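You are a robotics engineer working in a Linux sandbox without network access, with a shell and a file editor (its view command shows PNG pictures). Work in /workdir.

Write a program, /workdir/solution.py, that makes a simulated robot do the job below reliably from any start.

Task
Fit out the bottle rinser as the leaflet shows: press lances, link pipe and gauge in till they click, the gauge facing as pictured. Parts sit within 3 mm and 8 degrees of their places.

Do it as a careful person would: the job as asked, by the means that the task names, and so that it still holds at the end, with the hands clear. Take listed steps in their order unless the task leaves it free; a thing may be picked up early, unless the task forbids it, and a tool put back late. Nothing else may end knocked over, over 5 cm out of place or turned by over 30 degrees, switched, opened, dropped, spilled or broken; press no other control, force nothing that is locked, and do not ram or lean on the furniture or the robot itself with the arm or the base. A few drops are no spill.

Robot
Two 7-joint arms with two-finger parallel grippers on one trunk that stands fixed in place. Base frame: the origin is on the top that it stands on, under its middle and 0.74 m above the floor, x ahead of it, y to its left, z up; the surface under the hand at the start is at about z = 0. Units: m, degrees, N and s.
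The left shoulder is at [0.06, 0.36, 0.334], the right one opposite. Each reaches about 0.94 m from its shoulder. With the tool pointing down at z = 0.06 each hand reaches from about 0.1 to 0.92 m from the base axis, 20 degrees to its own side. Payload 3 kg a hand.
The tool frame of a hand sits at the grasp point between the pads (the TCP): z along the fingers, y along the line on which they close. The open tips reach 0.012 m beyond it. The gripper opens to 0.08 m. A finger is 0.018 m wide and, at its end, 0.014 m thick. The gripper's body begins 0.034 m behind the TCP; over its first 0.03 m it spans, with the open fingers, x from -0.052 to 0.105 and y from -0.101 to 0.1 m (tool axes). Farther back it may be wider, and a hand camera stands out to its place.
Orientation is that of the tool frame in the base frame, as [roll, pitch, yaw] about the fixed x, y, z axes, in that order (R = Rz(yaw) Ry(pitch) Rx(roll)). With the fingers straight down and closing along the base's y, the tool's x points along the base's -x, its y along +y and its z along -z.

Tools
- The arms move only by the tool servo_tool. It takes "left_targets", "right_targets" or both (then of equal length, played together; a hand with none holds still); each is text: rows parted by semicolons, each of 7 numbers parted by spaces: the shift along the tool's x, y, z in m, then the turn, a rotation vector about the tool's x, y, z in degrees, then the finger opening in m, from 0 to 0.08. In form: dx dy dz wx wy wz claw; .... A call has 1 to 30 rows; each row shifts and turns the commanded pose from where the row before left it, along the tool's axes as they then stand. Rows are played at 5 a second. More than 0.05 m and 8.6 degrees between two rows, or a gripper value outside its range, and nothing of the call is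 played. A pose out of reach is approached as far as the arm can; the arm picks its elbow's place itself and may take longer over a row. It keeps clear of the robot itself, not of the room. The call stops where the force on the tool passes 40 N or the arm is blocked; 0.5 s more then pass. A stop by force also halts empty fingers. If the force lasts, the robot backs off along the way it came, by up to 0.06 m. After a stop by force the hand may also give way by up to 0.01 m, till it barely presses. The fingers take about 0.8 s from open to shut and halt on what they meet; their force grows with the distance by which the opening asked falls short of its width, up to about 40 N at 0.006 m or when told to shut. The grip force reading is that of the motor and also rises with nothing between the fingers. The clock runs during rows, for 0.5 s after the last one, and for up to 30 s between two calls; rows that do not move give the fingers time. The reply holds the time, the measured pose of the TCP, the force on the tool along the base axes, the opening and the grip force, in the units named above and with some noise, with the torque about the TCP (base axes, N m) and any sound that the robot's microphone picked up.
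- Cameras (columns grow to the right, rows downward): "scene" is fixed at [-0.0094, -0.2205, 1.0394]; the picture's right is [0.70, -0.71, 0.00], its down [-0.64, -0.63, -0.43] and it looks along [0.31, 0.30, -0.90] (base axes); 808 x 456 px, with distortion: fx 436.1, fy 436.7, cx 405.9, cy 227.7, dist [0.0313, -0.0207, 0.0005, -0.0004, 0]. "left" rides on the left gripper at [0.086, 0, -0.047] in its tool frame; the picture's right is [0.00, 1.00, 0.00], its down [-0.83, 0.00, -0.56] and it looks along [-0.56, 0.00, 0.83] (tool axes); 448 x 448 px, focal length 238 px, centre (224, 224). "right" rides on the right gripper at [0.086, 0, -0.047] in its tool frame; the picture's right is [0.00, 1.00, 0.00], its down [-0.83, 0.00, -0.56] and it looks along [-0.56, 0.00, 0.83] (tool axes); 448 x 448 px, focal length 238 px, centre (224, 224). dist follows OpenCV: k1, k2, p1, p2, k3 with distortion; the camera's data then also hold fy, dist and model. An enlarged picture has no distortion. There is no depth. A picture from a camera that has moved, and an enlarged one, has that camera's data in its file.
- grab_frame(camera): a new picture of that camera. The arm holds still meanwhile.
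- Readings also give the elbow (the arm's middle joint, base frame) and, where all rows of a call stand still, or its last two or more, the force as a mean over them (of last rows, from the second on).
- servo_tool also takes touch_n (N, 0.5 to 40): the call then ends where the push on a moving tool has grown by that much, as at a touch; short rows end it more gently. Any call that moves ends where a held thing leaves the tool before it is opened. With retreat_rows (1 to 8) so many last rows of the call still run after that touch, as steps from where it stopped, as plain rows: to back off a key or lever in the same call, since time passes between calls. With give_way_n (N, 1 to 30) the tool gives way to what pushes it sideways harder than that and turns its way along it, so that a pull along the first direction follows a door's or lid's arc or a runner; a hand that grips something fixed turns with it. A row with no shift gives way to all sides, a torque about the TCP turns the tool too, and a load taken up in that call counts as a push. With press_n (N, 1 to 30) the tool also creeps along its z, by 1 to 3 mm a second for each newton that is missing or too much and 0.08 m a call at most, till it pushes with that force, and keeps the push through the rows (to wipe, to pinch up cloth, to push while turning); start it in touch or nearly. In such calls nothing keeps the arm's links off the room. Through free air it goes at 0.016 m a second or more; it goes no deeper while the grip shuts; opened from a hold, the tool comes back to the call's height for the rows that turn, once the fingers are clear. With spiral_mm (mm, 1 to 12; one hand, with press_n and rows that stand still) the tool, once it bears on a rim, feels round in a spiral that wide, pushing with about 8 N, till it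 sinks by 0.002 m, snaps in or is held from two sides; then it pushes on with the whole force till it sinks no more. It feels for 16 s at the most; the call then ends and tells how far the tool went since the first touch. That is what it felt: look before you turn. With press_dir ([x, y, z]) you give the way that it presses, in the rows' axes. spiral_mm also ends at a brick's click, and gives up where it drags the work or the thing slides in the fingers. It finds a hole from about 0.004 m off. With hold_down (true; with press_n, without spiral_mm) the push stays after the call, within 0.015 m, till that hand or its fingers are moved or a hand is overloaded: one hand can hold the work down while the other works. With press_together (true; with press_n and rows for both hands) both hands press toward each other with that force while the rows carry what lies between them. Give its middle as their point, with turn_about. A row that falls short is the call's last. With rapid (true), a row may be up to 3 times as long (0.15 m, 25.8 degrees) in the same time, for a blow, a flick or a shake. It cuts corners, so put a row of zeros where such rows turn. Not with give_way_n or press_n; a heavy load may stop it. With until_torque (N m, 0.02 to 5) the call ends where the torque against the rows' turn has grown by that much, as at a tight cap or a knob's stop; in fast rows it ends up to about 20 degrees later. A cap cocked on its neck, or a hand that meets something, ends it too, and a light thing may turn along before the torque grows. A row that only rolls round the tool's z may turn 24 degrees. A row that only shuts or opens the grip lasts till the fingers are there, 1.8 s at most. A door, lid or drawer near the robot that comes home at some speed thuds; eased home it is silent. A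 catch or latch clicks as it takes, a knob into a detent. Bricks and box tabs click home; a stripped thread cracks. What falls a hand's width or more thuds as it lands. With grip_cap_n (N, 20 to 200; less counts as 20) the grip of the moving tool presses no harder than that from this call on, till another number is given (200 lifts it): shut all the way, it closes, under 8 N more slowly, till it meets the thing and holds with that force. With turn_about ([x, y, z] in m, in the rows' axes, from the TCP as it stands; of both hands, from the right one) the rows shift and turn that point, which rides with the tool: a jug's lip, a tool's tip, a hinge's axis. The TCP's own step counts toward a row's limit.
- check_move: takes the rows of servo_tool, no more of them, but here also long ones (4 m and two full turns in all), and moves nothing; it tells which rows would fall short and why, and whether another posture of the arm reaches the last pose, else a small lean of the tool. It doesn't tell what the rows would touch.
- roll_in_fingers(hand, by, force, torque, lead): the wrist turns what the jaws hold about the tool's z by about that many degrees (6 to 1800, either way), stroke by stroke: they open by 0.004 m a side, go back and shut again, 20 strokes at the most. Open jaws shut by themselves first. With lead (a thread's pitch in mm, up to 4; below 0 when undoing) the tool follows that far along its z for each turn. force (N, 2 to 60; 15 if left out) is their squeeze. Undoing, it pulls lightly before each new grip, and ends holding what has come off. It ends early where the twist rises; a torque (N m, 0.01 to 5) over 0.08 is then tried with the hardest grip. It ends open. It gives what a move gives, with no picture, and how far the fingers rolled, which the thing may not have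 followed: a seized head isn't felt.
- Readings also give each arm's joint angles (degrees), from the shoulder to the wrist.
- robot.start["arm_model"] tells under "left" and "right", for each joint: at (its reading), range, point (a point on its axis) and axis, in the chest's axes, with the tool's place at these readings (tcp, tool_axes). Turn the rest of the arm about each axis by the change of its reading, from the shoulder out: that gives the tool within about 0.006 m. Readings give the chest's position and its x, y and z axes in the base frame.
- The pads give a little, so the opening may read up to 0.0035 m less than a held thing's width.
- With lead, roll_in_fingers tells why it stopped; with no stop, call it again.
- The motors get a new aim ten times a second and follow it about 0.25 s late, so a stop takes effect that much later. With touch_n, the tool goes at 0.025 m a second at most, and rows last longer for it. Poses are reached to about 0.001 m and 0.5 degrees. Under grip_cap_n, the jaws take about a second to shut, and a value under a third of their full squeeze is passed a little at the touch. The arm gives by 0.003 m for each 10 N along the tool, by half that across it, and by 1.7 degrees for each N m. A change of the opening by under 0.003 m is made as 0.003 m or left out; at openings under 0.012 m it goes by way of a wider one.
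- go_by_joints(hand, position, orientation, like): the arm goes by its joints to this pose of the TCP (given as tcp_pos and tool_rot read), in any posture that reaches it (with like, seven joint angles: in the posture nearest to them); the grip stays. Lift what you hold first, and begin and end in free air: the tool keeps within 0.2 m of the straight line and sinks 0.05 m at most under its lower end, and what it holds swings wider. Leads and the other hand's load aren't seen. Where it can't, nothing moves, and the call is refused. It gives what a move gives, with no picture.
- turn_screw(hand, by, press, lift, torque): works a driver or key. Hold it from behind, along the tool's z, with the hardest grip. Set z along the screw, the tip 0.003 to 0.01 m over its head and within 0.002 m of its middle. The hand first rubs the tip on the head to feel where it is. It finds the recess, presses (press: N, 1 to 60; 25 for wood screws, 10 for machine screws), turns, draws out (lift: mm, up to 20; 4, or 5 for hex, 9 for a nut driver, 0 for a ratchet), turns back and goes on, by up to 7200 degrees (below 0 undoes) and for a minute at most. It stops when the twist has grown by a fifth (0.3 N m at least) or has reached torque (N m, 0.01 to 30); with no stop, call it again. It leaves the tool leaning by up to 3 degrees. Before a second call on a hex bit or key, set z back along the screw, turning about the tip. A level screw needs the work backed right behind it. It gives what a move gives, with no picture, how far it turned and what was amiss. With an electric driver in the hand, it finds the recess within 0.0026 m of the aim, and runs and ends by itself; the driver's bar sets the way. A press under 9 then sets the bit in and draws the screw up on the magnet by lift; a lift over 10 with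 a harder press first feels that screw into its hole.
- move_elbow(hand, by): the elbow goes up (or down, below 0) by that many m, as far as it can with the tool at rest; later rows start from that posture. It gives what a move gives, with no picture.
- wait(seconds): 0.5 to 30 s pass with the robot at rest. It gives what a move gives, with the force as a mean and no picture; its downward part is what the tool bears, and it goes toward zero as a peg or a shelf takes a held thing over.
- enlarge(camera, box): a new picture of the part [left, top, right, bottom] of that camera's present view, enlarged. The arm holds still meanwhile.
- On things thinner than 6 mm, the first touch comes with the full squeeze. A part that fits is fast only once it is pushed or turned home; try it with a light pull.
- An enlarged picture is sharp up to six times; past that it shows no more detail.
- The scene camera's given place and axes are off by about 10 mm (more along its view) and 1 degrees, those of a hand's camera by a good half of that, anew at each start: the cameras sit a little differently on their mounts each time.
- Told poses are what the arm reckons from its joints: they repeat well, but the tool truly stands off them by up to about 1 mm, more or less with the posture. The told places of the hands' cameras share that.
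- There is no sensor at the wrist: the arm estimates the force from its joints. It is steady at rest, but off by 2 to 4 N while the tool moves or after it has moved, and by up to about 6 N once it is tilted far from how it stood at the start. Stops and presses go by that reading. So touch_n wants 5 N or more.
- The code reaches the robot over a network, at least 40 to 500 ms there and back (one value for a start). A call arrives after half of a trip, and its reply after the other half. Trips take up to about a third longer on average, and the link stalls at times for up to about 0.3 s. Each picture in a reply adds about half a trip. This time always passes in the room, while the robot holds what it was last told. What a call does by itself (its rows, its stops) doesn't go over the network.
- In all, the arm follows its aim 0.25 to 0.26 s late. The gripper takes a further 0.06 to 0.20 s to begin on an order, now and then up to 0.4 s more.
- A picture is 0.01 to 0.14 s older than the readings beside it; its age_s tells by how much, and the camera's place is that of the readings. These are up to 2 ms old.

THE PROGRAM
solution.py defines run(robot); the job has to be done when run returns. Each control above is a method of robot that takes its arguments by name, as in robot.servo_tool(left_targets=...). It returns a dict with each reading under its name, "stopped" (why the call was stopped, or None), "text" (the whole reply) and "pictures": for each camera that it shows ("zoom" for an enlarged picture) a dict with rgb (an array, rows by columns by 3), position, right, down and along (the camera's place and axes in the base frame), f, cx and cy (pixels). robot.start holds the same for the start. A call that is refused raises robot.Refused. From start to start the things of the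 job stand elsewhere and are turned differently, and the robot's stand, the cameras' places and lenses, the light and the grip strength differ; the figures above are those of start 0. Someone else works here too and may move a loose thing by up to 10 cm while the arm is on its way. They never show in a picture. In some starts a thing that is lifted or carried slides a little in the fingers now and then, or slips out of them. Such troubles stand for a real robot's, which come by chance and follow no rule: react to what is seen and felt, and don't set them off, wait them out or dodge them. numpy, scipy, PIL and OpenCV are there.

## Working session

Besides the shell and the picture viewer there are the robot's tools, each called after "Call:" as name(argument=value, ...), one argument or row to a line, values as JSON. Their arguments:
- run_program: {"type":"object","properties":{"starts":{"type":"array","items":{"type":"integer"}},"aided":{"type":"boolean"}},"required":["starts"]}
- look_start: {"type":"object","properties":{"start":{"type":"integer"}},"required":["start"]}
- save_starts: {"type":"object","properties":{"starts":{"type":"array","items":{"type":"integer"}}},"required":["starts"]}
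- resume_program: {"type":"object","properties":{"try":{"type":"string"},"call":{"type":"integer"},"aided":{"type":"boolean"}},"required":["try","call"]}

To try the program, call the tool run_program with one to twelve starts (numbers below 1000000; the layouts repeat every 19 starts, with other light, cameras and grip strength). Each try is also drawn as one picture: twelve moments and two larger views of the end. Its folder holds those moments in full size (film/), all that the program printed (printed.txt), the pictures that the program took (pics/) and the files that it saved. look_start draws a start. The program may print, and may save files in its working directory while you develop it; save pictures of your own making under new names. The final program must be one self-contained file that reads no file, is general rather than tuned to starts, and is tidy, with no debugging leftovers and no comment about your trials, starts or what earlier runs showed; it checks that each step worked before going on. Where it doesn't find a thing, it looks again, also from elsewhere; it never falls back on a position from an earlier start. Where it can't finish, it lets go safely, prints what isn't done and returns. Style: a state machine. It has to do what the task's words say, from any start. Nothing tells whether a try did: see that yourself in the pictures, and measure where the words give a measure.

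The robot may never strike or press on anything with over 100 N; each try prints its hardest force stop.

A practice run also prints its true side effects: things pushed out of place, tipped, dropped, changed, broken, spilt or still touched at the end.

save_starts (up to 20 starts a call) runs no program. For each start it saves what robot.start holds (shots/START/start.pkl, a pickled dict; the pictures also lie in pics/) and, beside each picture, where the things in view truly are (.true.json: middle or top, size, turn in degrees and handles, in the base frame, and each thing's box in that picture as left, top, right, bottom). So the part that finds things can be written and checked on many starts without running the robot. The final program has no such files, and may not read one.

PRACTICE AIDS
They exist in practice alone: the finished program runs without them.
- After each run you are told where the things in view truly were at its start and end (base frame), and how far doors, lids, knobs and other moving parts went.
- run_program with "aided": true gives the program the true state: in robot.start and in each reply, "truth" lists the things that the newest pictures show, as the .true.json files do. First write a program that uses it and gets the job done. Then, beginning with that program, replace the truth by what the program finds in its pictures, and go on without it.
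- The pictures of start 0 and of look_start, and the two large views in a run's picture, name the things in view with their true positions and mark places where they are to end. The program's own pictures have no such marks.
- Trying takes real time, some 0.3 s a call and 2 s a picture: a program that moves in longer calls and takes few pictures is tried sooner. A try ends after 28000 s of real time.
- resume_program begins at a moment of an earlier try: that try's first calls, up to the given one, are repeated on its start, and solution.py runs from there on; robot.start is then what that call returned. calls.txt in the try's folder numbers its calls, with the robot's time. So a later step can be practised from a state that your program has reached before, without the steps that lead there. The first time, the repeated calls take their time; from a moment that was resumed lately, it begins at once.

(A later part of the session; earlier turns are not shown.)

```bash
cd /workdir; cat src/j_job.py
```

```text
# ---------------------------------------------------------------- the job

State = enum.Enum("State", "WITHDRAW FIND_PAN CALIBRATE CHOOSE SEARCH APPROACH NUDGE PICK_UP CARRY PRESENT "
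                           "TAKE_OVER SET_DOWN ALIGN INSERT PRESS RELEASE VERIFY INSPECT RECOVER GIVE_UP END")
MOST_TROUBLES, MOST_STATES = 12, 120
SLID, NEARLY_HOME = 5 * MM, 4 * MM


class Job:
    """The state machine. Each state is a method of the same name that returns the next state."""

    def __init__(self, robot):
        self.cell, readings = Cell(), dict(robot.start)
        self.arms = left, right = [Arm(robot, name, readings, self.cell) for name in HANDS]
        left.other, right.other = right, left
        self.planner = Planner(self.cell, self.arms)
        self.arm = right
        self.calibrated = self.searched = False
        self.step = self.pick = self.taking = self.seat = None

    def run(self, state=State.WITHDRAW):
        troubles, states = collections.Counter(), collections.Counter()
        while state is not State.END:
            states[self.step] += 1
            if troubles[self.step] > MOST_TROUBLES or states[self.step] > MOST_STATES:
                state = State.GIVE_UP
            try:
                state = getattr(self, state.name.lower())()
            except Trouble as trouble:
                print(f"{state.name.lower()}: {trouble}")
                troubles[self.step] += 1
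                state = State.RECOVER

    @property
    def kind(self):
        return STEPS[self.step][0]

    def use(self, arm):
        """Makes this the working arm, with the other one out of its way."""
        self.arm = arm
        arm.other.park()

    # ---- getting ready

    def withdraw(self):
        for arm in self.arms:
            arm.park()
        return State.FIND_PAN

    def find_pan(self):
        """Finds the pan by its brass block, looking from further places till it is sure."""
        arm, cell, best = self.arm, self.cell, (None, LIKELY)
        for side, lean in itertools.product((0, -0.2, 0.2), (0, 25)):
            if best[1] < SURE and arm.go(arm.viewpoint(np.array([0.36, side, 0]), 0.45, 0, lean)):
                view = arm.look()
                for pixel in blobs(view, PAN.colour, PAN.patch)[:4]:
                    point = ray(view, pixel, [SOCKET_HEIGHT + PAN.mark[2] * MM])[0]
                    closer = [arm.look(point, 0.2)]
                    M, _ = recognise(PAN, point, closer, span=16)
                    best = max(best, fit(PAN.shape, M, closer, FINE, cell.fitted(pan=M)), key=lambda found: found[1])
                    if best[1] > SURE:
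                        break
        if best[0] is None:
            raise Trouble("the pan isn't in sight")
        cell.set_pan(best[0])
        if self.calibrated:
            return State.CHOOSE
        cell.board = cell.pan @ BOARD_UNDER_PAN
        return State.CALIBRATE

    def calibrate(self):
        """Shows the sockets to each camera from several sides, which tells how it sits on its hand."""
        cell, sightings = self.cell, []
        for arm in (self.arm, self.arm.other):
            self.use(arm)
            inward, count = -np.sign(arm.shoulder[1]), 0
            for heading, lean in ((0, 0), (0, 34), (70, 34), (130, 30), (-70, 25), (35, 20), (100, 15), (-35, 30)):
                if count < 5 and arm.go(arm.viewpoint(cell.pan[:3, 3], 0.22, inward * heading, lean), detours=0):
                    view = arm.look(cell.pan[:3, 3], 0.11)
                    M, score = locate_sockets(cell.pan, view)
                    if score > 0.68:
                        sightings.append((arm, view.tool, inverse(view.camera) @ M))
                        cell.pan, count = fit_mounts(sightings, cell.pan), count + 1
            if count < 3:
                raise Trouble(f"the {arm.name} camera doesn't find the sockets")
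        cell.board, self.calibrated = cell.pan @ BOARD_UNDER_PAN, True
        return State.CHOOSE

    def choose(self):
        """Takes the first step of the leaflet that isn't done."""
        self.step = min(set(range(len(STEPS))) - self.cell.done, default=None)
        if self.arm.part:
            return State.CARRY
        if self.step is None:
            return State.INSPECT
        if self.searched and any(part.kind is self.kind for part in self.cell.loose):
            return State.APPROACH
        return State.SEARCH

    def search(self):
        """Surveys the board, and then looks from further places as long as a part is missing."""
        for k, (side, heading) in enumerate(((0, 0), (-0.2, 0), (0.2, 0), (0, 40), (0, -40), (-0.2, -50), (0.2, 50))):
            if side or heading:
                self.use(self.arms[0] if side > 0 or heading < 0 and not side else self.arms[1])
            survey(self.arm, self.cell, side, heading, thorough=k > 0)
            if not any(self.cell.missing(kind) for kind in KINDS):
                break
        if not any(part.kind is self.kind for part in self.cell.loose):
            raise Trouble(f"no {self.kind.name} is in sight")
        self.searched = True
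        return State.APPROACH

    # ---- fetching a part

    def approach(self):
        """Brings a hand over a part for the step."""
        for pick in itertools.islice(self.planner.picks(self.step, self.arm), 30):
            self.use(pick.arm)
            self.arm.fingers(pick.grasp.opening)
            if self.arm.go(backed(pick.tool, STAND_OFF), then=[pick.tool, shifted(pick.tool, LIFT * EZ)]):
                self.pick = pick
                return State.PICK_UP
        return State.NUDGE

    def nudge(self):
        """Pushes a part that no hand can grip to a more open place, and forgets where it was."""
        part = next(part for part in self.cell.loose if part.kind is self.kind)
        try:
            for arm, first, last in itertools.islice(self.planner.pushes(part), 12):
                self.use(arm)
                arm.fingers(0)
                if arm.go(shifted(first, LIFT * EZ), then=[first, last]):
                    arm.push(first, last)
                    return State.SEARCH
            raise Trouble(f"no hand gets at the {self.kind.name}")
        finally:
            self.cell.loose.remove(part)

    def pick_up(self):
        """Makes sure that the part is still there, grips it and lifts it."""
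        arm, pick, part, kind = self.arm, self.pick, self.pick.part, self.kind
        view = arm.look(part.middle, kind.shape.radius + 12 * MM)
        M, score = refit(kind.shape, pick.pose, [view], self.cell.things(part), 1.5, 1.5)
        if score < SURE or righted(kind, M, [view]) is not M:
            self.cell.loose.remove(part)
            raise Trouble(f"the {kind.name} isn't where it was")
        part.pose = pick.pose = kind.levelled(M)
        tool = self.planner.adjusted(pick)
        if tool is None:
            arm.setbacks.append(pick.tool)
            return State.APPROACH
        arm.take(part, pick.pose, pick.grasp, tool)
        self.cell.loose.remove(part)
        arm.way_out = shifted(arm.tool, LIFT * EZ)
        arm.leave()
        return State.CARRY

    @staticmethod
    def examine(arm):
        """Sees how the part sits in the fingers; tells how far it has slid, infinitely far if it doesn't show."""
        kind, expected = arm.part.kind, arm.tool @ arm.hold
        if not arm.grips:
            raise Trouble(f"the {kind.name} has slipped out")
        view = arm.look(place(expected, kind.shape.middle), kind.shape.radius + 12 * MM)
        M, score = locate_in_hand(kind.shape, expected, view)
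        if score < LIKELY:
            return np.inf
        arm.hold = inverse(arm.tool) @ M
        return np.linalg.norm(place(M, kind.shape.points) - place(expected, kind.shape.points), axis=1).max()

    def carry(self):
        """Brings the part over its place, if it is held the right way for that."""
        arm = self.arm
        if np.isinf(self.examine(arm)) or arm.part.kind is not self.kind:
            return State.SET_DOWN
        for _, tool in itertools.islice(self.planner.placings(arm, self.step, arm.grasp, arm.hold), 8):
            if arm.go(shifted(tool, (self.kind.travel + HOVER) * EZ), then=[tool, backed(tool, STAND_OFF)]):
                return State.ALIGN
        return State.PRESENT

    def present(self):
        """Holds the part out to the other hand, and brings that one up to it."""
        giver, taker = self.arm, self.arm.other
        takings = self.planner.takings(giver, self.kind, giver.grasp, giver.hold, self.planner.finishing(self.step))
        for grasp, M in itertools.islice(takings, 4):
            taker.park()
            taker.fingers(grasp.opening)
            for meeting in itertools.islice(self.planner.meetings(giver, M @ grasp.tool), 6):
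                tool = meeting @ M @ grasp.tool
                if giver.go(meeting, [backed(meeting, STAND_OFF)]) and taker.go(backed(tool, STAND_OFF), [tool]):
                    self.taking = grasp, inverse(giver.hold) @ M
                    return State.TAKE_OVER
        return State.SET_DOWN

    def take_over(self):
        """The other hand grips the part, and the first one lets go."""
        giver, taker, (grasp, spin), shape = self.arm, self.arm.other, self.taking, self.kind.shape
        if self.examine(giver) > SLID:
            return State.CARRY
        M = giver.tool @ giver.hold @ spin
        view = taker.look(place(M, shape.middle), shape.radius + 12 * MM)
        M, score = refit(shape, M, [view], (), 1.5, 1.5)
        if score < LIKELY:
            raise Trouble(f"the {taker.name} camera doesn't find the {self.kind.name}")
        taker.take(giver.part, M, grasp, M @ grasp.tool)
        self.arm = taker
        giver.let_go()
        giver.park()
        return State.CARRY

    def set_down(self):
        """Lays the part on a free piece of the board, to be picked up in a better way."""
        arm, part = self.arm, self.arm.part
        self.use(arm)
        for tool in itertools.islice(self.planner.free_places(arm), 20):
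            if arm.go(shifted(tool, 20 * MM * EZ), then=[tool, backed(tool, STAND_OFF)]):
                arm.feel(shifted(tool, -4 * MM * EZ), force=6)
                part.pose = tool @ arm.hold
                self.cell.loose.append(part)
                arm.let_go()
                return State.CHOOSE
        raise Trouble(f"there is no place to put the {part.kind.name} down")

    # ---- fitting a part

    def sight_pan(self, view, others=()):
        """The pan's pose as this view shows it, or None; follows the pan if it has slid."""
        cell = self.cell
        pan, score = refit(SOCKETS, cell.pan, [view], cell.fitted() + list(others), 1.5, 0.4)
        if score < LIKELY:
            return None
        if np.linalg.norm(pan[:2, 3] - cell.pan[:2, 3]) > 1.5 * MM:
            cell.set_pan(pan)
        return pan

    def align(self):
        """Sees the part and the sockets from the same place and sets the part right over its seat."""
        arm, kind = self.arm, self.kind
        if self.examine(arm) > SLID:
            return State.CARRY
        held = arm.tool @ arm.hold
        view = arm.look(self.cell.seat(self.step)[:3, 3] + (0.6 * kind.travel + 15 * MM) * EZ, 75 * MM)
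        pan = self.sight_pan(view, [(kind.shape, held)])
        if pan is None:
            print("The pan isn't where it was.")
            return State.FIND_PAN
        self.seat = min(kind.alike(pan @ STEPS[self.step][1]), key=lambda M: apart(M, held)[1])
        arm.settle(shifted(self.goal, (kind.travel + HOVER) * EZ))
        return State.INSERT

    @property
    def goal(self):
        """The tool's pose when the part is home."""
        return self.seat @ inverse(self.arm.hold)

    @property
    def way_left(self):
        return self.arm.tool[2, 3] - self.goal[2, 3]

    def lower(self):
        """Lowers the part till it touches."""
        if not self.arm.feel(shifted(self.arm.tool, -(self.way_left + 6 * MM) * EZ), force=7):
            raise Trouble(f"the {self.kind.name} has passed its place")

    def insert(self):
        """Slides the part into its place; where it bears on a rim, the hand feels round for the hole."""
        arm, kind = self.arm, self.kind
        arm.way_out, arm.snaps = arm.tool, 0
        self.lower()
        if self.way_left > NEARLY_HOME:
            self.examine(arm)
        for _ in range(3):
            before = self.way_left
            if before > NEARLY_HOME:
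                arm.press(14, rows=15)
            if self.way_left > max(before - 2 * MM, kind.travel - 8 * MM):
                arm.press(12, rows=3, spiral_mm=5)
            if not NEARLY_HOME < self.way_left < before - 2 * MM:
                break
            self.lower()
        if not arm.grips or self.way_left > (kind.travel / 2 if kind.clicks else NEARLY_HOME):
            raise Trouble(f"the {kind.name} doesn't go into its place")
        return State.PRESS if kind.clicks else State.RELEASE

    def press(self):
        """Presses harder and harder till the part clicks; if none is heard, it has to stand a light pull."""
        arm = self.arm
        for force in (22, 30):
            if not arm.snaps:
                arm.press(force)
        if not arm.snaps:
            arm.feel(shifted(arm.tool, -14 * MM * EZ), force=38, pace=MM)
        if not arm.snaps and not arm.feel(shifted(self.goal, 8 * MM * EZ), force=6, pace=MM):
            raise Trouble(f"the {self.kind.name} doesn't click, and a light pull lifts it")
        return State.RELEASE

    def release(self):
        self.cell.done.add(self.step)
        self.arm.let_go()
        return State.VERIFY

    def seen_in_place(self, steps, view):
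        """Those of the steps whose parts this view shows within 3 mm and 8 degrees of their places."""
        pan, seen = self.sight_pan(view), set()
        for step in () if pan is None else steps:
            kind, seat = STEPS[step][0], pan @ STEPS[step][1]
            M, score = refit(kind.shape, seat, [view], [(PAN.shape, pan)] + self.cell.fitted(step, pan), 2, 3)
            distance, turned = apart(M, seat)
            if score > LIKELY and distance < 3 * MM and turned < 8 and righted(kind, M, [view]) is M:
                seen.add(step)
        return seen

    def confirm(self, steps):
        """Looks at the rinser from several sides till each of the steps is seen to be done; reopens the others."""
        arm, cell, open_steps = self.arm, self.cell, set(steps)
        inward = -np.sign(arm.shoulder[1])
        for heading, lean in ((0, 35), (60, 45), (0, 0), (120, 35), (-40, 35)):
            target = cell.pan[:3, 3] + 20 * MM * EZ
            if open_steps and arm.go(arm.viewpoint(target, 0.26, inward * heading, lean)):
                open_steps -= self.seen_in_place(open_steps, arm.look(target, 0.125))
        cell.done -= open_steps
        if open_steps:
            raise Trouble("not seen in place: " + ", ".join(STEPS[step][0].name for step in open_steps))

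    def verify(self):
        middle = place(self.cell.seat(self.step), self.kind.shape.middle)
        if not self.seen_in_place([self.step], self.arm.look(middle, 75 * MM)):
            self.confirm([self.step])
        return State.CHOOSE

    # ---- ending

    def inspect(self):
        """Looks the whole rinser over and takes the hands away."""
        self.confirm(self.cell.done)
        for arm in self.arms:
            arm.park()
        print("The rinser is fitted out.")
        return State.END

    def recover(self):
        """Frees the hands after a trouble, the empty one first."""
        for arm in sorted(self.arms, key=lambda a: a.part is not None):
            arm.setbacks.append(arm.aim)
            arm.stand(2)
            if arm.part and not arm.grips:
                arm.part = None
            if not arm.part and arm.grasp:
                arm.fingers(arm.grasp.opening)
            arm.leave()
        self.searched &= self.arm.part is not None
        self.use(self.arm)
        self.arm.park()
        return State.CHOOSE if self.calibrated else State.FIND_PAN

    def give_up(self):
        """Puts down what is held, withdraws and tells what is left to do."""
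        for arm in self.arms:
            with contextlib.suppress(Trouble):
                if arm.part:
                    self.arm = arm
                    self.set_down()
            with contextlib.suppress(Trouble):
                if arm.part:
                    arm.feel(shifted(arm.tool, -arm.tool[2, 3] * EZ), force=6)
                    arm.let_go()
            with contextlib.suppress(Trouble):
                arm.park()
        left = collections.Counter(kind.name for step, (kind, _) in enumerate(STEPS) if step not in self.cell.done)
        print("Not fitted: " + (", ".join(f"{count} x {name}" for name, count in left.items()) or "nothing") + ".")
        return State.END


def run(robot):
    Job(robot).run()
```

```bash
cd /workdir; cat src/i_plan.py src/f_cell.py; ls runs/027_start100; sed -n 215,226p runs/027_start100/calls.txt | cut -c1-500
```

```text
# ---------------------------------------------------------------- planning

STEEPEST = 50
LEAST_GAP, AMPLE_GAP, GROUND_GAP = 1.5 * MM, 10 * MM, 1.2 * MM
HANDOVER_COST, DETOUR_COST = 3, 12


@dataclass
class Pick:
    arm: Arm
    part: Part
    pose: np.ndarray
    grasp: Grasp

    @property
    def tool(self):
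        return self.pose @ self.grasp.tool


def lean_of(tools):
    return angle(np.array(tools)[..., :3, 2], -EZ)


def finger_gaps(grasp, tools, obstacles):
    """How far the hand, open or shut, stays from the obstacles at each pose."""
    return np.minimum(*(gaps(hand_shape(w), tools, obstacles, AMPLE_GAP) for w in (grasp.opening, grasp.width)))


def way_gap(grasp, tool, obstacles, rise=0.0):
    """How far the hand stays from the obstacles as it comes in open, and as it rises shut."""
    steps = np.array([0, 0.15, 0.3, 0.5, 0.75, 1])
    coming = gaps(hand_shape(grasp.opening), [backed(tool, s * STAND_OFF) for s in steps], obstacles, AMPLE_GAP)
    rising = gaps(hand_shape(grasp.width), [shifted(tool, s * rise * EZ) for s in steps], obstacles, AMPLE_GAP)
    return min(coming.min(), rising.min())


def gap_cost(gap):
    return np.where(gap < LEAST_GAP, np.inf, ((AMPLE_GAP - gap) / (5 * MM)) ** 2)


def reach_cost(arm, tools):
    """How awkward each pose is for the arm; infinite where it is out of reach."""
    tools = np.array(tools)
    postures, cost = arm.chain.solve(tools, arm.easy)
    cost += np.abs(postures[:, 6] - arm.joints[6]) / 360
    for M in arm.setbacks:
        turned = Rotation.from_matrix(tools[:, :3, :3] @ M[:3, :3].T).magnitude()
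        cost += 2 * np.exp(-np.sum((tools[:, :3, 3] - M[:3, 3]) ** 2, 1) / 0.08 ** 2 - (turned / 0.35) ** 2)
    wrist_gap = np.linalg.norm(arm.chain.spine(postures)[:, 2:] - arm.other.shoulder, axis=2).min(1)
    link_gap = arm.link_gaps(postures, arm.cell.ground() + arm.cell.room())
    easy = (arm.chain.margin(postures) > 8) & (np.abs(postures[:, 2]) < 75)
    return np.where(easy & (wrist_gap > 0.19) & (link_gap > 5 * MM), cost, np.inf)


def ranked(costs, things):
    return [(costs[k], things[k]) for k in np.argsort(costs) if np.isfinite(costs[k])]


class Planner:
    """Chooses hands, grasps and meeting places that the arms reach and that keep clear of everything."""

    def __init__(self, cell, arms):
        self.cell, self.arms = cell, arms

    def obstacles(self, but=None):
        return self.cell.obstacles(but) + self.arms[0].columns()

    def placings(self, arm, step, grasp, hold):
        """The tool poses that seat the held part, with their costs, best first."""
        kind, obstacles = STEPS[step][0], self.obstacles()
        tools = [seat @ inverse(hold) for seat in kind.alike(self.cell.seat(step))]
        if not grasp.final or lean_of(tools[0]) > STEEPEST:
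            return
        costs = gap_cost(finger_gaps(grasp, tools, obstacles)) + reach_cost(arm, tools)
        for cost, tool in ranked(costs, tools):
            if way_gap(grasp, tool, obstacles, kind.travel + HOVER) >= LEAST_GAP:
                yield cost, tool

    def finishing(self, step):
        """A function that tells what it costs an arm to do the step with a grasp."""
        @functools.cache
        def cost(arm, grasp):
            return next(self.placings(arm, step, grasp, inverse(grasp.tool)), (np.inf,))[0]
        return cost

    @staticmethod
    def takings(giver, kind, held, hold, finishing):
        """The final grasps, with the part's pose in the giver's hand, by which the other hand can take over."""
        finals = [grasp for grasp in kind.grasps if grasp.final]
        for grasp in sorted(finals, key=lambda g: g.cost + finishing(giver.other, g)):
            if np.isinf(finishing(giver.other, grasp)):
                return
            for M in kind.alike(hold):
                tool = M @ grasp.tool
                if (tool[2, 2] < 0.15 and way_gap(grasp, tool, [(hand_shape(held.width), pose())]) > 4 * MM
                        and way_gap(held, pose(), [(hand_shape(grasp.width), tool)]) > 4 * MM):
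                    yield grasp, M

    def fits_between_fingers(self, pick):
        """What it costs to come near enough to the things round a part; infinite if the hand would touch."""
        hand, shut = hand_shape(pick.grasp.opening), hand_shape(pick.grasp.width + 4 * MM)
        if (gaps(hand, [pick.tool], self.cell.ground(), GROUND_GAP)[0] < GROUND_GAP
                or gaps(shut, [pick.grasp.tool], [(pick.part.kind.shape, pose())], MM)[0] < MM):
            return np.inf
        return gap_cost(way_gap(pick.grasp, pick.tool, self.obstacles(pick.part), LIFT))

    def adjusted(self, pick):
        """The tool pose for a pick whose part was seen anew, or None if the hand no longer fits there."""
        for back in np.arange(0, 2.1, 0.5) * MM:
            tool = backed(pick.tool, back)
            if gaps(hand_shape(pick.grasp.opening), [tool], self.cell.ground(), GROUND_GAP)[0] >= GROUND_GAP:
                return tool if way_gap(pick.grasp, tool, self.obstacles(pick.part), LIFT) > MM else None
        return None

    def picks(self, step, working):
        """The ways to pick up a part for a step, best first; the working arm is favoured."""
        kind, queue, finishing, order = STEPS[step][0], [], self.finishing(step), itertools.count()

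        @functools.cache
        def sequel(arm, grasp):
            if np.isfinite(finishing(arm, grasp)):
                return finishing(arm, grasp)
            for final, M in self.takings(arm, kind, grasp, inverse(grasp.tool), finishing):
                if next(self.meetings(arm, M @ final.tool), None) is not None:
                    return HANDOVER_COST + finishing(arm.other, final)
            return DETOUR_COST

        for part in (part for part in self.cell.loose if part.kind is kind):
            ways = [(M, g) for M in kind.alike(part.pose) for g in kind.grasps if lean_of(M @ g.tool) <= STEEPEST]
            tools = [M @ g.tool for M, g in ways]
            for arm in self.arms if ways else ():
                costs = reach_cost(arm, tools) + lean_of(tools) / 30 + 0.5 * (arm is not working)
                costs += [g.cost for _, g in ways]
                handover = HANDOVER_COST + min(finishing(arm.other, g) for g in kind.grasps if g.final)
                for cost, (M, g) in ranked(costs, ways):
                    least = cost + (0 if g.final else min(handover, DETOUR_COST))
                    heapq.heappush(queue, (least, next(order), cost, Pick(arm, part, M, g)))
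        while queue:
            _, _, cost, pick = heapq.heappop(queue)
            if cost is None:
                yield pick
            elif np.isfinite(cost := cost + self.fits_between_fingers(pick)):
                heapq.heappush(queue, (cost + sequel(pick.arm, pick.grasp), next(order), None, pick))

    def slides(self, part):
        """Shifts that take a part along the ground to a more open place, best first."""
        obstacles, runs, best = self.obstacles(part), np.arange(0, 81, 5) * MM, []
        low = self.cell.obstacles(part) + [(BOARD, shifted(self.cell.board, -3 * MM * EZ))]
        for way in circle(24):
            shifts = np.outer(runs, way)
            gap = gaps(part.kind.shape, [shifted(part.pose, shift) for shift in shifts], low, 0.025)
            above = (part.middle + shifts) * [1, 1, 0] + 0.1 * EZ
            headroom = np.min([shape.distance(local(M, above)) for shape, M in obstacles], 0).clip(None, 0.1)
            outside = np.linalg.norm(np.maximum(0, np.abs(local(self.cell.board, above)[:, :2]) - (0.1, 0.25)), axis=1)
            free = (np.minimum.accumulate(gap) > min(gap[0], 2 * MM) - MM) & (runs > 15 * MM)
            cost = np.where(free, 0.1 * runs + 0.5 * outside - gap - headroom, np.inf)
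            best.append((cost.min(), shifts[cost.argmin()]))
        return [shift for _, shift in ranked(*zip(*best))]

    def pushes(self, part):
        """Arms, with their first and last tool poses, that push a hemmed-in part free with shut fingers."""
        hand, around = hand_shape(0), self.cell.ground() + self.obstacles(part)
        points = place(part.pose, part.kind.shape.points) - part.middle
        for shift, (_, side, rise) in itertools.product(self.slides(part), grid((0,), (0, -8, 8, -18, 18), (0, 10))):
            way, across = unit(shift), unit(np.cross(EZ, shift))
            lane = points[np.abs(points @ across - side) < 8 * MM]
            if not len(lane):
                continue
            spot = part.middle + side * across + ((lane @ way).min() - 20 * MM) * way + points[:, 2].min() * EZ
            tools = [pose(R, spot + (rise + (14 + abs(lean) / 8) * MM) * EZ)
                     for lean in (0, -25, 25) for R in headings(turn(EY, lean) @ DOWN, pace=30)]
            tools = [M for M, gap in zip(tools, gaps(hand, tools, around + [part.body], 2 * MM)) if gap > LEAST_GAP]
            last = shift + 12 * MM * way
            for arm in self.arms if tools else ():
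                for _, tool in ranked(reach_cost(arm, tools) + lean_of(tools) / 30, tools):
                    path = [shifted(tool, s * last + up * EZ) for s in np.linspace(0, 1, 7) for up in (0, 0.02, LIFT)]
                    if gaps(hand, path, around, 2 * MM).min() > LEAST_GAP:
                        yield arm, tool, shifted(tool, last)

    def meetings(self, giver, taker_tool):
        """Poses of the giver's tool where the other hand reaches taker_tool, given in the giver's frame."""
        pair = pose(axes(EZ + taker_tool[:3, 2] + 0.01 * EX, EZ - taker_tool[:3, 2]))
        facing = axes(-EZ, giver.other.shoulder - giver.shoulder)
        obstacles, pan = self.cell.ground() + self.obstacles(), self.cell.pan[:3, 3]
        places = list(itertools.product((0.27, 0.33, 0.4), (-0.12, 0, 0.12), (0, -40, 40), (0, -30, 30), (0, -20, 20)))
        for height in (0.2, 0.26, 0.33):
            tools = np.array([pose(turn(EZ, yaw) @ turn(EY, pitch) @ turn(EX, roll) @ facing, (x, y, height))
                              for x, y, pitch, yaw, roll in places]) @ inverse(pair)
            costs = reach_cost(giver, tools) + reach_cost(giver.other, tools @ taker_tool)
            costs += [abs(pitch) / 60 + abs(yaw) / 40 + abs(roll) / 30 - 5 * min(0.12, np.hypot(x - pan[0], y - pan[1]))
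                      for x, y, pitch, yaw, roll in places]
            for _, tool in ranked(costs, tools)[:12]:
                if gaps(hand_shape(FULL_OPENING), [tool, tool @ taker_tool], obstacles, 15 * MM).min() >= 15 * MM:
                    yield tool

    def free_places(self, arm):
        """Tool poses that put the held part down on a free piece of the board, other ones each time."""
        kind, obstacles = arm.part.kind, self.obstacles()
        spots = place(self.cell.board, grid(range(-90, 61, 15), range(-210, 211, 15)))
        free = np.min([shape.distance(local(M, spots + 0.015 * EZ)) for shape, M in obstacles], 0)
        spots = spots[np.argsort(-free.clip(None, 0.045) * arm.chance.uniform(0.8, 1, len(free)))[:12]]
        for R in [*kind.lies, (arm.tool @ arm.hold)[:3, :3]]:
            turned = [M for yawed in headings(R, pace=30) for M in kind.alike(pose(yawed))
                      if lean_of(M @ inverse(arm.hold)) <= STEEPEST + 15]
            turned.sort(key=lambda M: round(lean_of(M @ inverse(arm.hold))))
            foot = R @ kind.shape.middle * [1, 1, 0] + (kind.shape.points @ R[2]).min() * EZ
            parts = [pose(M[:3, :3], spot - M[:3, :3] @ kind.shape.middle * [1, 1, 0] - foot[2] * EZ)
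                     for M in turned[:12] for spot in spots]
            if not parts:
                continue
            tools = parts @ inverse(arm.hold)
            costs = reach_cost(arm, tools) + reach_cost(arm.other, tools).clip(0, 2) + arm.chance.random(len(tools))
            for _, (M, tool) in ranked(costs, list(zip(parts, tools))):
                if (gaps(kind.shape, [M], obstacles, AMPLE_GAP)[0] > 5 * MM
                        and finger_gaps(arm.grasp, [tool], self.cell.ground())[0] > 0.5 * MM
                        and way_gap(arm.grasp, tool, obstacles, LIFT) > 5 * MM):
                    yield tool


# ---------------------------------------------------------------- what is where

@dataclass(eq=False)
class Part:
    kind: Kind
    pose: np.ndarray

    @property
    def body(self):
        return self.kind.shape, self.pose

    @property
    def middle(self):
        return place(self.pose, self.kind.shape.middle)

    @property
    def mark(self):
        return place(self.pose, np.array(self.kind.mark) * MM)


class Cell:
    """The board, the pan, the loose parts and the steps that are done."""

    def __init__(self):
        self.board = self.pan = self.sheet = None
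        self.surveyed = False
        self.loose, self.done = [], set()

    def set_pan(self, M):
        self.pan = pose(axes(EZ, M[:3, 0]), (*M[:2, 3], SOCKET_HEIGHT))

    def seat(self, step):
        return self.pan @ STEPS[step][1]

    def fitted(self, but=None, pan=None):
        return [(STEPS[step][0].shape, (self.pan if pan is None else pan) @ STEPS[step][1])
                for step in self.done - {but}]

    def missing(self, kind):
        """How many parts of a kind are needed and not yet found."""
        needed = sum(k is kind and step not in self.done for step, (k, _) in enumerate(STEPS))
        return needed - sum(part.kind is kind for part in self.loose)

    def has_room_for(self, part, slack):
        """Whether the part rests on something, and is neither in another thing nor where one of its kind is."""
        shape, solid = part.kind.shape, self.ground() + self.things()
        if self.sheet is not None:
            solid.append((LEAFLET, shifted(self.sheet, 6 * MM * EX)))
        twins = [place(M, shape.middle) for other, M in solid if other is shape]
        return (all(np.linalg.norm(part.middle - twin) > 0.8 * np.ptp(shape.points, axis=0).min() for twin in twins)
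                and gaps(shape, [part.pose], solid, slack)[0] > -slack
                and gaps(shape, [part.pose], self.ground() + self.obstacles(), slack)[0] < slack)

    def ground(self):
        return [(TABLE, pose())] + ([] if self.board is None else [(BOARD, self.board)])

    def things(self, but=None):
        """The pan and the parts that no hand holds."""
        if self.pan is None:
            return []
        return [(PAN.shape, self.pan)] + self.fitted() + [part.body for part in self.loose if part is not but]

    def leaflets(self):
        """The leaflet behind the board, or all the room that it may take up, and the one beside it."""
        leaning = self.board @ LEANING
        return [(LEAFLET_RANGE, leaning) if self.sheet is None else (LEAFLET, self.sheet), (NEXT_LEAFLET, leaning)]

    def room(self):
        """The large things around the board."""
        if self.board is None:
            return [(TRUNK, pose()), (SIDE_WALL, SIDE_WALL_AT_NEAREST)]
        around = (BACK_WALL, SIDE_WALL, SHELF) + (() if self.surveyed else (UNSURVEYED,))
        return [(TRUNK, pose())] + self.leaflets() + [(shape, self.board) for shape in around]

    def obstacles(self, but=None):
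        """All that stands on the ground or around it."""
        fittings = () if self.board is None else BOARD_FITTINGS
        return (self.room() + self.things(but)
                + [(shape, self.board @ pose(p=(x * MM, y * MM, 0))) for shape, (x, y) in fittings])
calls.txt
film
film.png
log.pkl
pics
printed.txt
snaps.pkl
solution.py
trace.txt
215 345.5 s servo_tool
216 345.7 s check_move
217 346.2 s check_move
218 353.0 s servo_tool
219 354.0 s servo_tool
220 354.1 s enlarge
221 355.6 s servo_tool
222 359.3 s servo_tool
223 360.5 s servo_tool
224 361.6 s servo_tool
225 362.6 s servo_tool
226 363.6 s servo_tool
```

```bash
cd /workdir; grep -A22 'pick left link pipe 7' runs/027_start100/trace.txt | cut -c1-260; echo; grep -B8 -A12 'fell short' runs/027_start104/trace.txt | cut -c1-260; cat dev/debug.py; cat dev/vw.py
```

```text
   pick left link pipe 7 w 0.07 at [ 327.71 -214.23   24.56] lean 5
>> PICK_UP step 6 left clock 354.0 call 219
     refit link pipe v[64] 0.93 moved [-0.39 -0.18 -0.95] [ 0.07  0.11 -0.02] 
     call 222 left {'touch_n': 8} tcp [ 327.8 -214.7   24.4] F [-0.5  0.4  2.2] w 79.5  
     call 224 left {} tcp [ 327.9 -214.4   23.2] F [1.1 0.  2.1] w 79.5 stopped in row 3 (left hand): the force on the tool passed its limit at 40 N (the readings are from after the stop); the commanded pose is now the measured one 
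!! pick_up: the left arm stopped in row 3 (left hand): the force on the tool passed its limit at 40 N (the readings are from after the stop); the commanded pose is now the measured one
>> RECOVER step 6 left clock 361.6 call 224
>> CHOOSE step 6 left clock 378.6 call 234
>> SEARCH step 6 left clock 378.6 call 234
>> APPROACH step 6 left clock 384.1 call 240
   pick left link pipe 10 w 0.07 at [ 327.28 -214.23   26.09] lean 4
>> PICK_UP step 6 left clock 391.8 call 244
     refit link pipe v[67] 0.93 moved [ 0.09 -0.1   0.03] [-0.19  0.43 -0.42] 
     call 247 left {'touch_n': 8} tcp [ 327.8 -214.3   25.9] F [ 0.2 -0.2  1.1] w 79.5  
     call 248 left {'grip_cap_n': 200} tcp [ 327.8 -214.2   25.8] F [ 0.  -0.3  1.2] w 68.7  
>> CARRY step 6 left clock 400.2 call 249
     locate_in_hand link pipe v[68] 0.89 moved [0.01 0.02 0.17] [-0.21 -0.25 -0.19] 
>> PRESENT step 6 left clock 400.2 call 250
>> TAKE_OVER step 6 left clock 417.2 call 257
     locate_in_hand link pipe v[69] 0.87 moved [ 0.04 -0.01 -0.01] [ 0.18 -0.19  0.24] 
     refit link pipe v[70] 0.87 moved [-0.98  0.67 -0.5 ] [0.09 0.61 0.28] 
     call 262 right {'touch_n': 8} tcp [321.8 108.6 239.6] F [0.4 1.4 2.9] w 22.8  
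     call 265 right {'grip_cap_n': 200} tcp [322.  109.8 239.2] F [0.3 1.  2.1] w 12.6  

     locate_in_hand lance v[51] 0.80 moved [ 0.31 -0.06 -0.32] [-0.08 -0.48 -0.02] 
     refit sockets v[52] 0.87 moved [ 0.55 -0.18  0.07] [-0.1   0.17  0.04] 
>> INSERT step 2 right clock 289.6 call 148
     call 149 right {'touch_n': 7} tcp [407.8 128.6 107.7] F [-0.1  0.   0.9] w 7.8 stopped in row 9 (right hand): the force on the tool changed by as much as was asked; the commanded pose now lies on the row's line, as far along as the tool got 
>> PRESS step 2 right clock 292.2 call 149
     call 150 right {'press_n': 22, 'press_dir': [-0.01, -0.0, 1.0]} tcp [408.6 129.2 107.5] F [-2.8 -4.  21.2] w 7.8  
     call 151 right {'press_n': 30, 'press_dir': [-0.01, -0.0, 1.0]} tcp [409.  129.8 106.5] F [-3.2 -7.1 29.3] w 7.8  snap
>> RELEASE step 2 right clock 298.1 call 151
!! release: the right arm fell short of its goal
>> RECOVER step 2 right clock 302.1 call 153
>> CHOOSE step 2 right clock 312.4 call 159
>> SEARCH step 3 right clock 312.4 call 159
>> APPROACH step 3 right clock 319.8 call 165
   pick right neck cup 0 w 0.05 at [ 469.08 -135.41   48.43] lean 0
>> PICK_UP step 3 right clock 329.5 call 169
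     refit neck cup v[55] 0.95 moved [-0.29 -0.1   0.56] [-0.01  0.27 -0.  ] 
     call 172 right {'touch_n': 8} tcp [ 468.7 -134.9   49.8] F [ 1.   0.9 -1. ] w 65.9  
     call 174 right {'grip_cap_n': 20} tcp [ 469.3 -135.8   48.9] F [ 1.   0.9 -1.4] w 49.2  
>> CARRY step 3 right clock 341.2 call 175
     locate_in_hand neck cup v[56] 0.81 moved [-0.12 -0.06  0.14] [ 0.02  0.22 -0.  ] 
>> ALIGN step 3 right clock 346.2 call 179


# ======== development only
import pickle as _pk, time as _tm, builtins as _bi
np.set_printoptions(precision=2,suppress=True,linewidth=200)
_LOG=[]; _F=open('trace.txt','w'); _J=[]
def _p(*a): _bi.print(*a,file=_F,flush=True)
def print(*a): _bi.print(*a); _p('!!',*a)
_TN={'lance':'spray lance','neck cup':'neck cup','link pipe':'link pipe','gauge':'rinser gauge'}
def _kind(shape): return next((k for k in KINDS+(PAN,) if k.shape is shape),None)
def _err(shape,M):
    k=_kind(shape); T=[t for t in _J[0].arm.readings.get('truth') or [] if k and t['name']==_TN.get(k.name)]
    if not T: return ''
    c=place(M,shape.middle); t=min(T,key=lambda t:np.linalg.norm(c-t['centre']))
    return 'err %s tilt %.1f/%s'%(((c-t['centre'])*1000).round(1),angle(M[:3,2],EZ),t['tilt'])
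import io as _io
_SN=[]
def _ids():
    d={id(k):('kind',i) for i,k in enumerate(KINDS)}
    d.update({id(g):('grasp',i,j) for i,k in enumerate(KINDS) for j,g in enumerate(k.grasps)})
    d.update({id(v):('global',n) for n,v in globals().items() if isinstance(v,type) and v.__module__==Job.__module__})
    return d
_ID={}
def _snap(job,name):
    _ID or _ID.update(_ids()); b=_io.BytesIO(); R=job.arm.readings; keep={k:R.pop(k) for k in('pictures','text') if k in R}
    class P(_pk.Pickler):
        def persistent_id(self,o): return ('robot',) if o is job.arm.robot else ('none',) if isinstance(o,View) else _ID.get(id(o))
    P(b).dump(job); R.update(keep); _SN.append((_N[0],name,b.getvalue()))
def _unsnap(b,robot):
    class U(_pk.Unpickler):
        def persistent_load(self,p): return robot if p[0]=='robot' else None if p[0]=='none' else KINDS[p[1]] if p[0]=='kind' else KINDS[p[1]].grasps[p[2]] if p[0]=='grasp' else globals()[p[1]]
    return U(_io.BytesIO(b)).load()
def _wrap_state(name):
    f=getattr(Job,name)
    def g(self):
        _J[:]=[self]; _snap(self,name); t=_tm.process_time(); _p('>>',name.upper(),'step',self.step,self.arm.name,'clock',self.arm.readings.get('clock'),'call',_N[0])
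        try: return f(self)
        finally:
            if name=='approach' and self.pick:
                k=self.pick; _p('   pick',k.arm.name,k.part.kind.name,k.part.kind.grasps.index(k.grasp) if k.grasp in k.part.kind.grasps else -1,'w',k.grasp.width,'at',k.tool[:3,3]*1000,'lean %.0f'%lean_of(k.tool))
            if _tm.process_time()-t>8: _p('   cpu %.0f'%(_tm.process_time()-t))
    setattr(Job,name,g)
for _s in State:
    if hasattr(Job,_s.name.lower()): _wrap_state(_s.name.lower())
_N=[0]; _call=Arm.call
def _c(self,control,**a):
    r=_call(self,control,**a); _N[0]+=1
    o={k:(np.round(v,2).tolist() if k=='press_dir' else v) for k,v in a.items() if not k.endswith('_targets')}
    if control=='go_by_joints': o=''
    if control in('servo_tool','go_by_joints') and (o or r['stopped'] or r.get('heard')):
        _p('     call',_N[0],self.name,o,'tcp',self.tool[:3,3]*1000,'F',np.array(r[self.name+'_wrist_force']),'w %.1f'%(self.width*1000),r['stopped'] or '',r.get('heard') or '')
    if control=='check_move' and 'short' in r['text'] and 'joint' not in r['text']: _p('     check',_N[0],r['text'][:200])
    if 'spiral_mm' in a: _p('     ',r['text'][:300])
    return r
Arm.call=_c
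_route=Arm.route
def _r(self,goal,*a,**k):
    t=_tm.process_time(); legs=_route(self,goal,*a,**k)
    if not legs or len(legs)>3 or _tm.process_time()-t>4: _p('     route',self.name,goal[:3,3]*1000,'lean %.0f'%lean_of(goal),legs and len(legs),'cpu %.0f'%(_tm.process_time()-t))
    return legs
Arm.route=_r
_look=Arm.look
def _l(self,*a):
    v=_look(self,*a); p=self.readings['pictures']['zoom' if a else self.name]; v.n=len(_LOG)
    _LOG.append(dict(call=_N[0],cam=self.name,pic={k:p[k] for k in('rgb','f','cx','cy')},tool=self.tool,other=self.other.tool,w=self.width,ow=self.other.width,mount=self.mount,truth=self.readings.get('truth'),fits=[])); return v
Arm.look=_l
def _wrap_fit(name,views_at,shape_of):
    f=globals()[name]
    def g(*a,**k):
        _D[0]+=1
        try: M,s=f(*a,**k)
        finally: _D[0]-=1
        if not _D[0]:
            shape=shape_of(a); vs=a[views_at]; vs=list(vs) if isinstance(vs,(list,tuple)) else [vs]; kd=_kind(shape); nm=kd.name if kd else 'sockets'
            M0=a[0] if name=='locate_sockets' else a[1]; d=''
            if np.ndim(M0)==2:
                R=vs[0].tool[:3,:3] if name=='locate_in_hand' else np.eye(3)
                d='moved %s %s'%((M[:3,3]-M0[:3,3])@R*1000,np.degrees(Rotation.from_matrix(M[:3,:3]@M0[:3,:3].T).as_rotvec())@R)
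            _p('    ',name,nm,'v%s'%[v.n for v in vs],'%.2f'%s,d or place(M,shape.middle)*1000,_err(shape,M))
            for v in vs: _LOG[v.n]['fits'].append((name,nm,M,s,M0))
        return M,s
    globals()[name]=g
_D=[0]
_wrap_fit('refit',2,lambda a:a[0]); _wrap_fit('locate_in_hand',2,lambda a:a[0]); _wrap_fit('recognise',2,lambda a:a[0].shape); _wrap_fit('locate_sockets',1,lambda a:SOCKETS)
_run=run
def run(robot):
    try:
        if '_RESUME' in globals():
            r,c,st=_RESUME; _N[0]=c
            job=_unsnap(next(b for n,name,b in _pk.load(open(f'/workdir/runs/{r}/snaps.pkl','rb')) if n==c and name==st),robot)
            fresh=Job.__new__(Job)
            if '_patch' in globals(): _patch(job)
            job.run(State[st.upper()])
        else: _run(robot)
    finally:
        _pk.dump(_SN,open('snaps.pkl','wb'))
        for e in _LOG: e['pic']['rgb']=cv2.imencode('.png',e['pic']['rgb'])[1]
        _pk.dump(dict(log=_LOG,pan=_J[0].cell.pan),open('log.pkl','wb')); _p('end clock',_J[0].arm.readings.get('clock'),'calls',_N[0],'cpu',_tm.process_time())
from dv import *
load(sorted(f for f in os.listdir('/workdir/src')),globals())
SH={k.name:k.shape for k in KINDS+(PAN,)}; SH['sockets']=SOCKETS
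def getlog(run):
    r=sorted(glob.glob(f'/workdir/runs/*{run}'))[-1]; return pickle.load(open(r+'/log.pkl','rb'))
def view(e):
    p=dict(e['pic']); p['rgb']=cv2.imdecode(p['rgb'],1)
    return View(p,e['tool'],e['mount'],[(hand_shape(e['w'],False),e['tool'],MM),(hand_shape(e['ow']),e['other'],MM)])
if __name__=='__main__':
    D=getlog(sys.argv[1]); ims=[]
    for n in sys.argv[2:]:
        raw=n.endswith('r'); e=D['log'][int(n.rstrip('r'))]
        ims.append(draw(view(e),[] if raw else [(SH[f[1]],f[2]) for f in e['fits']],label=n+' '+' '.join('%s %.2f'%(f[1],f[3]) for f in e['fits']),gain=1.1))
    sheet(ims,min(3,len(ims)))
```

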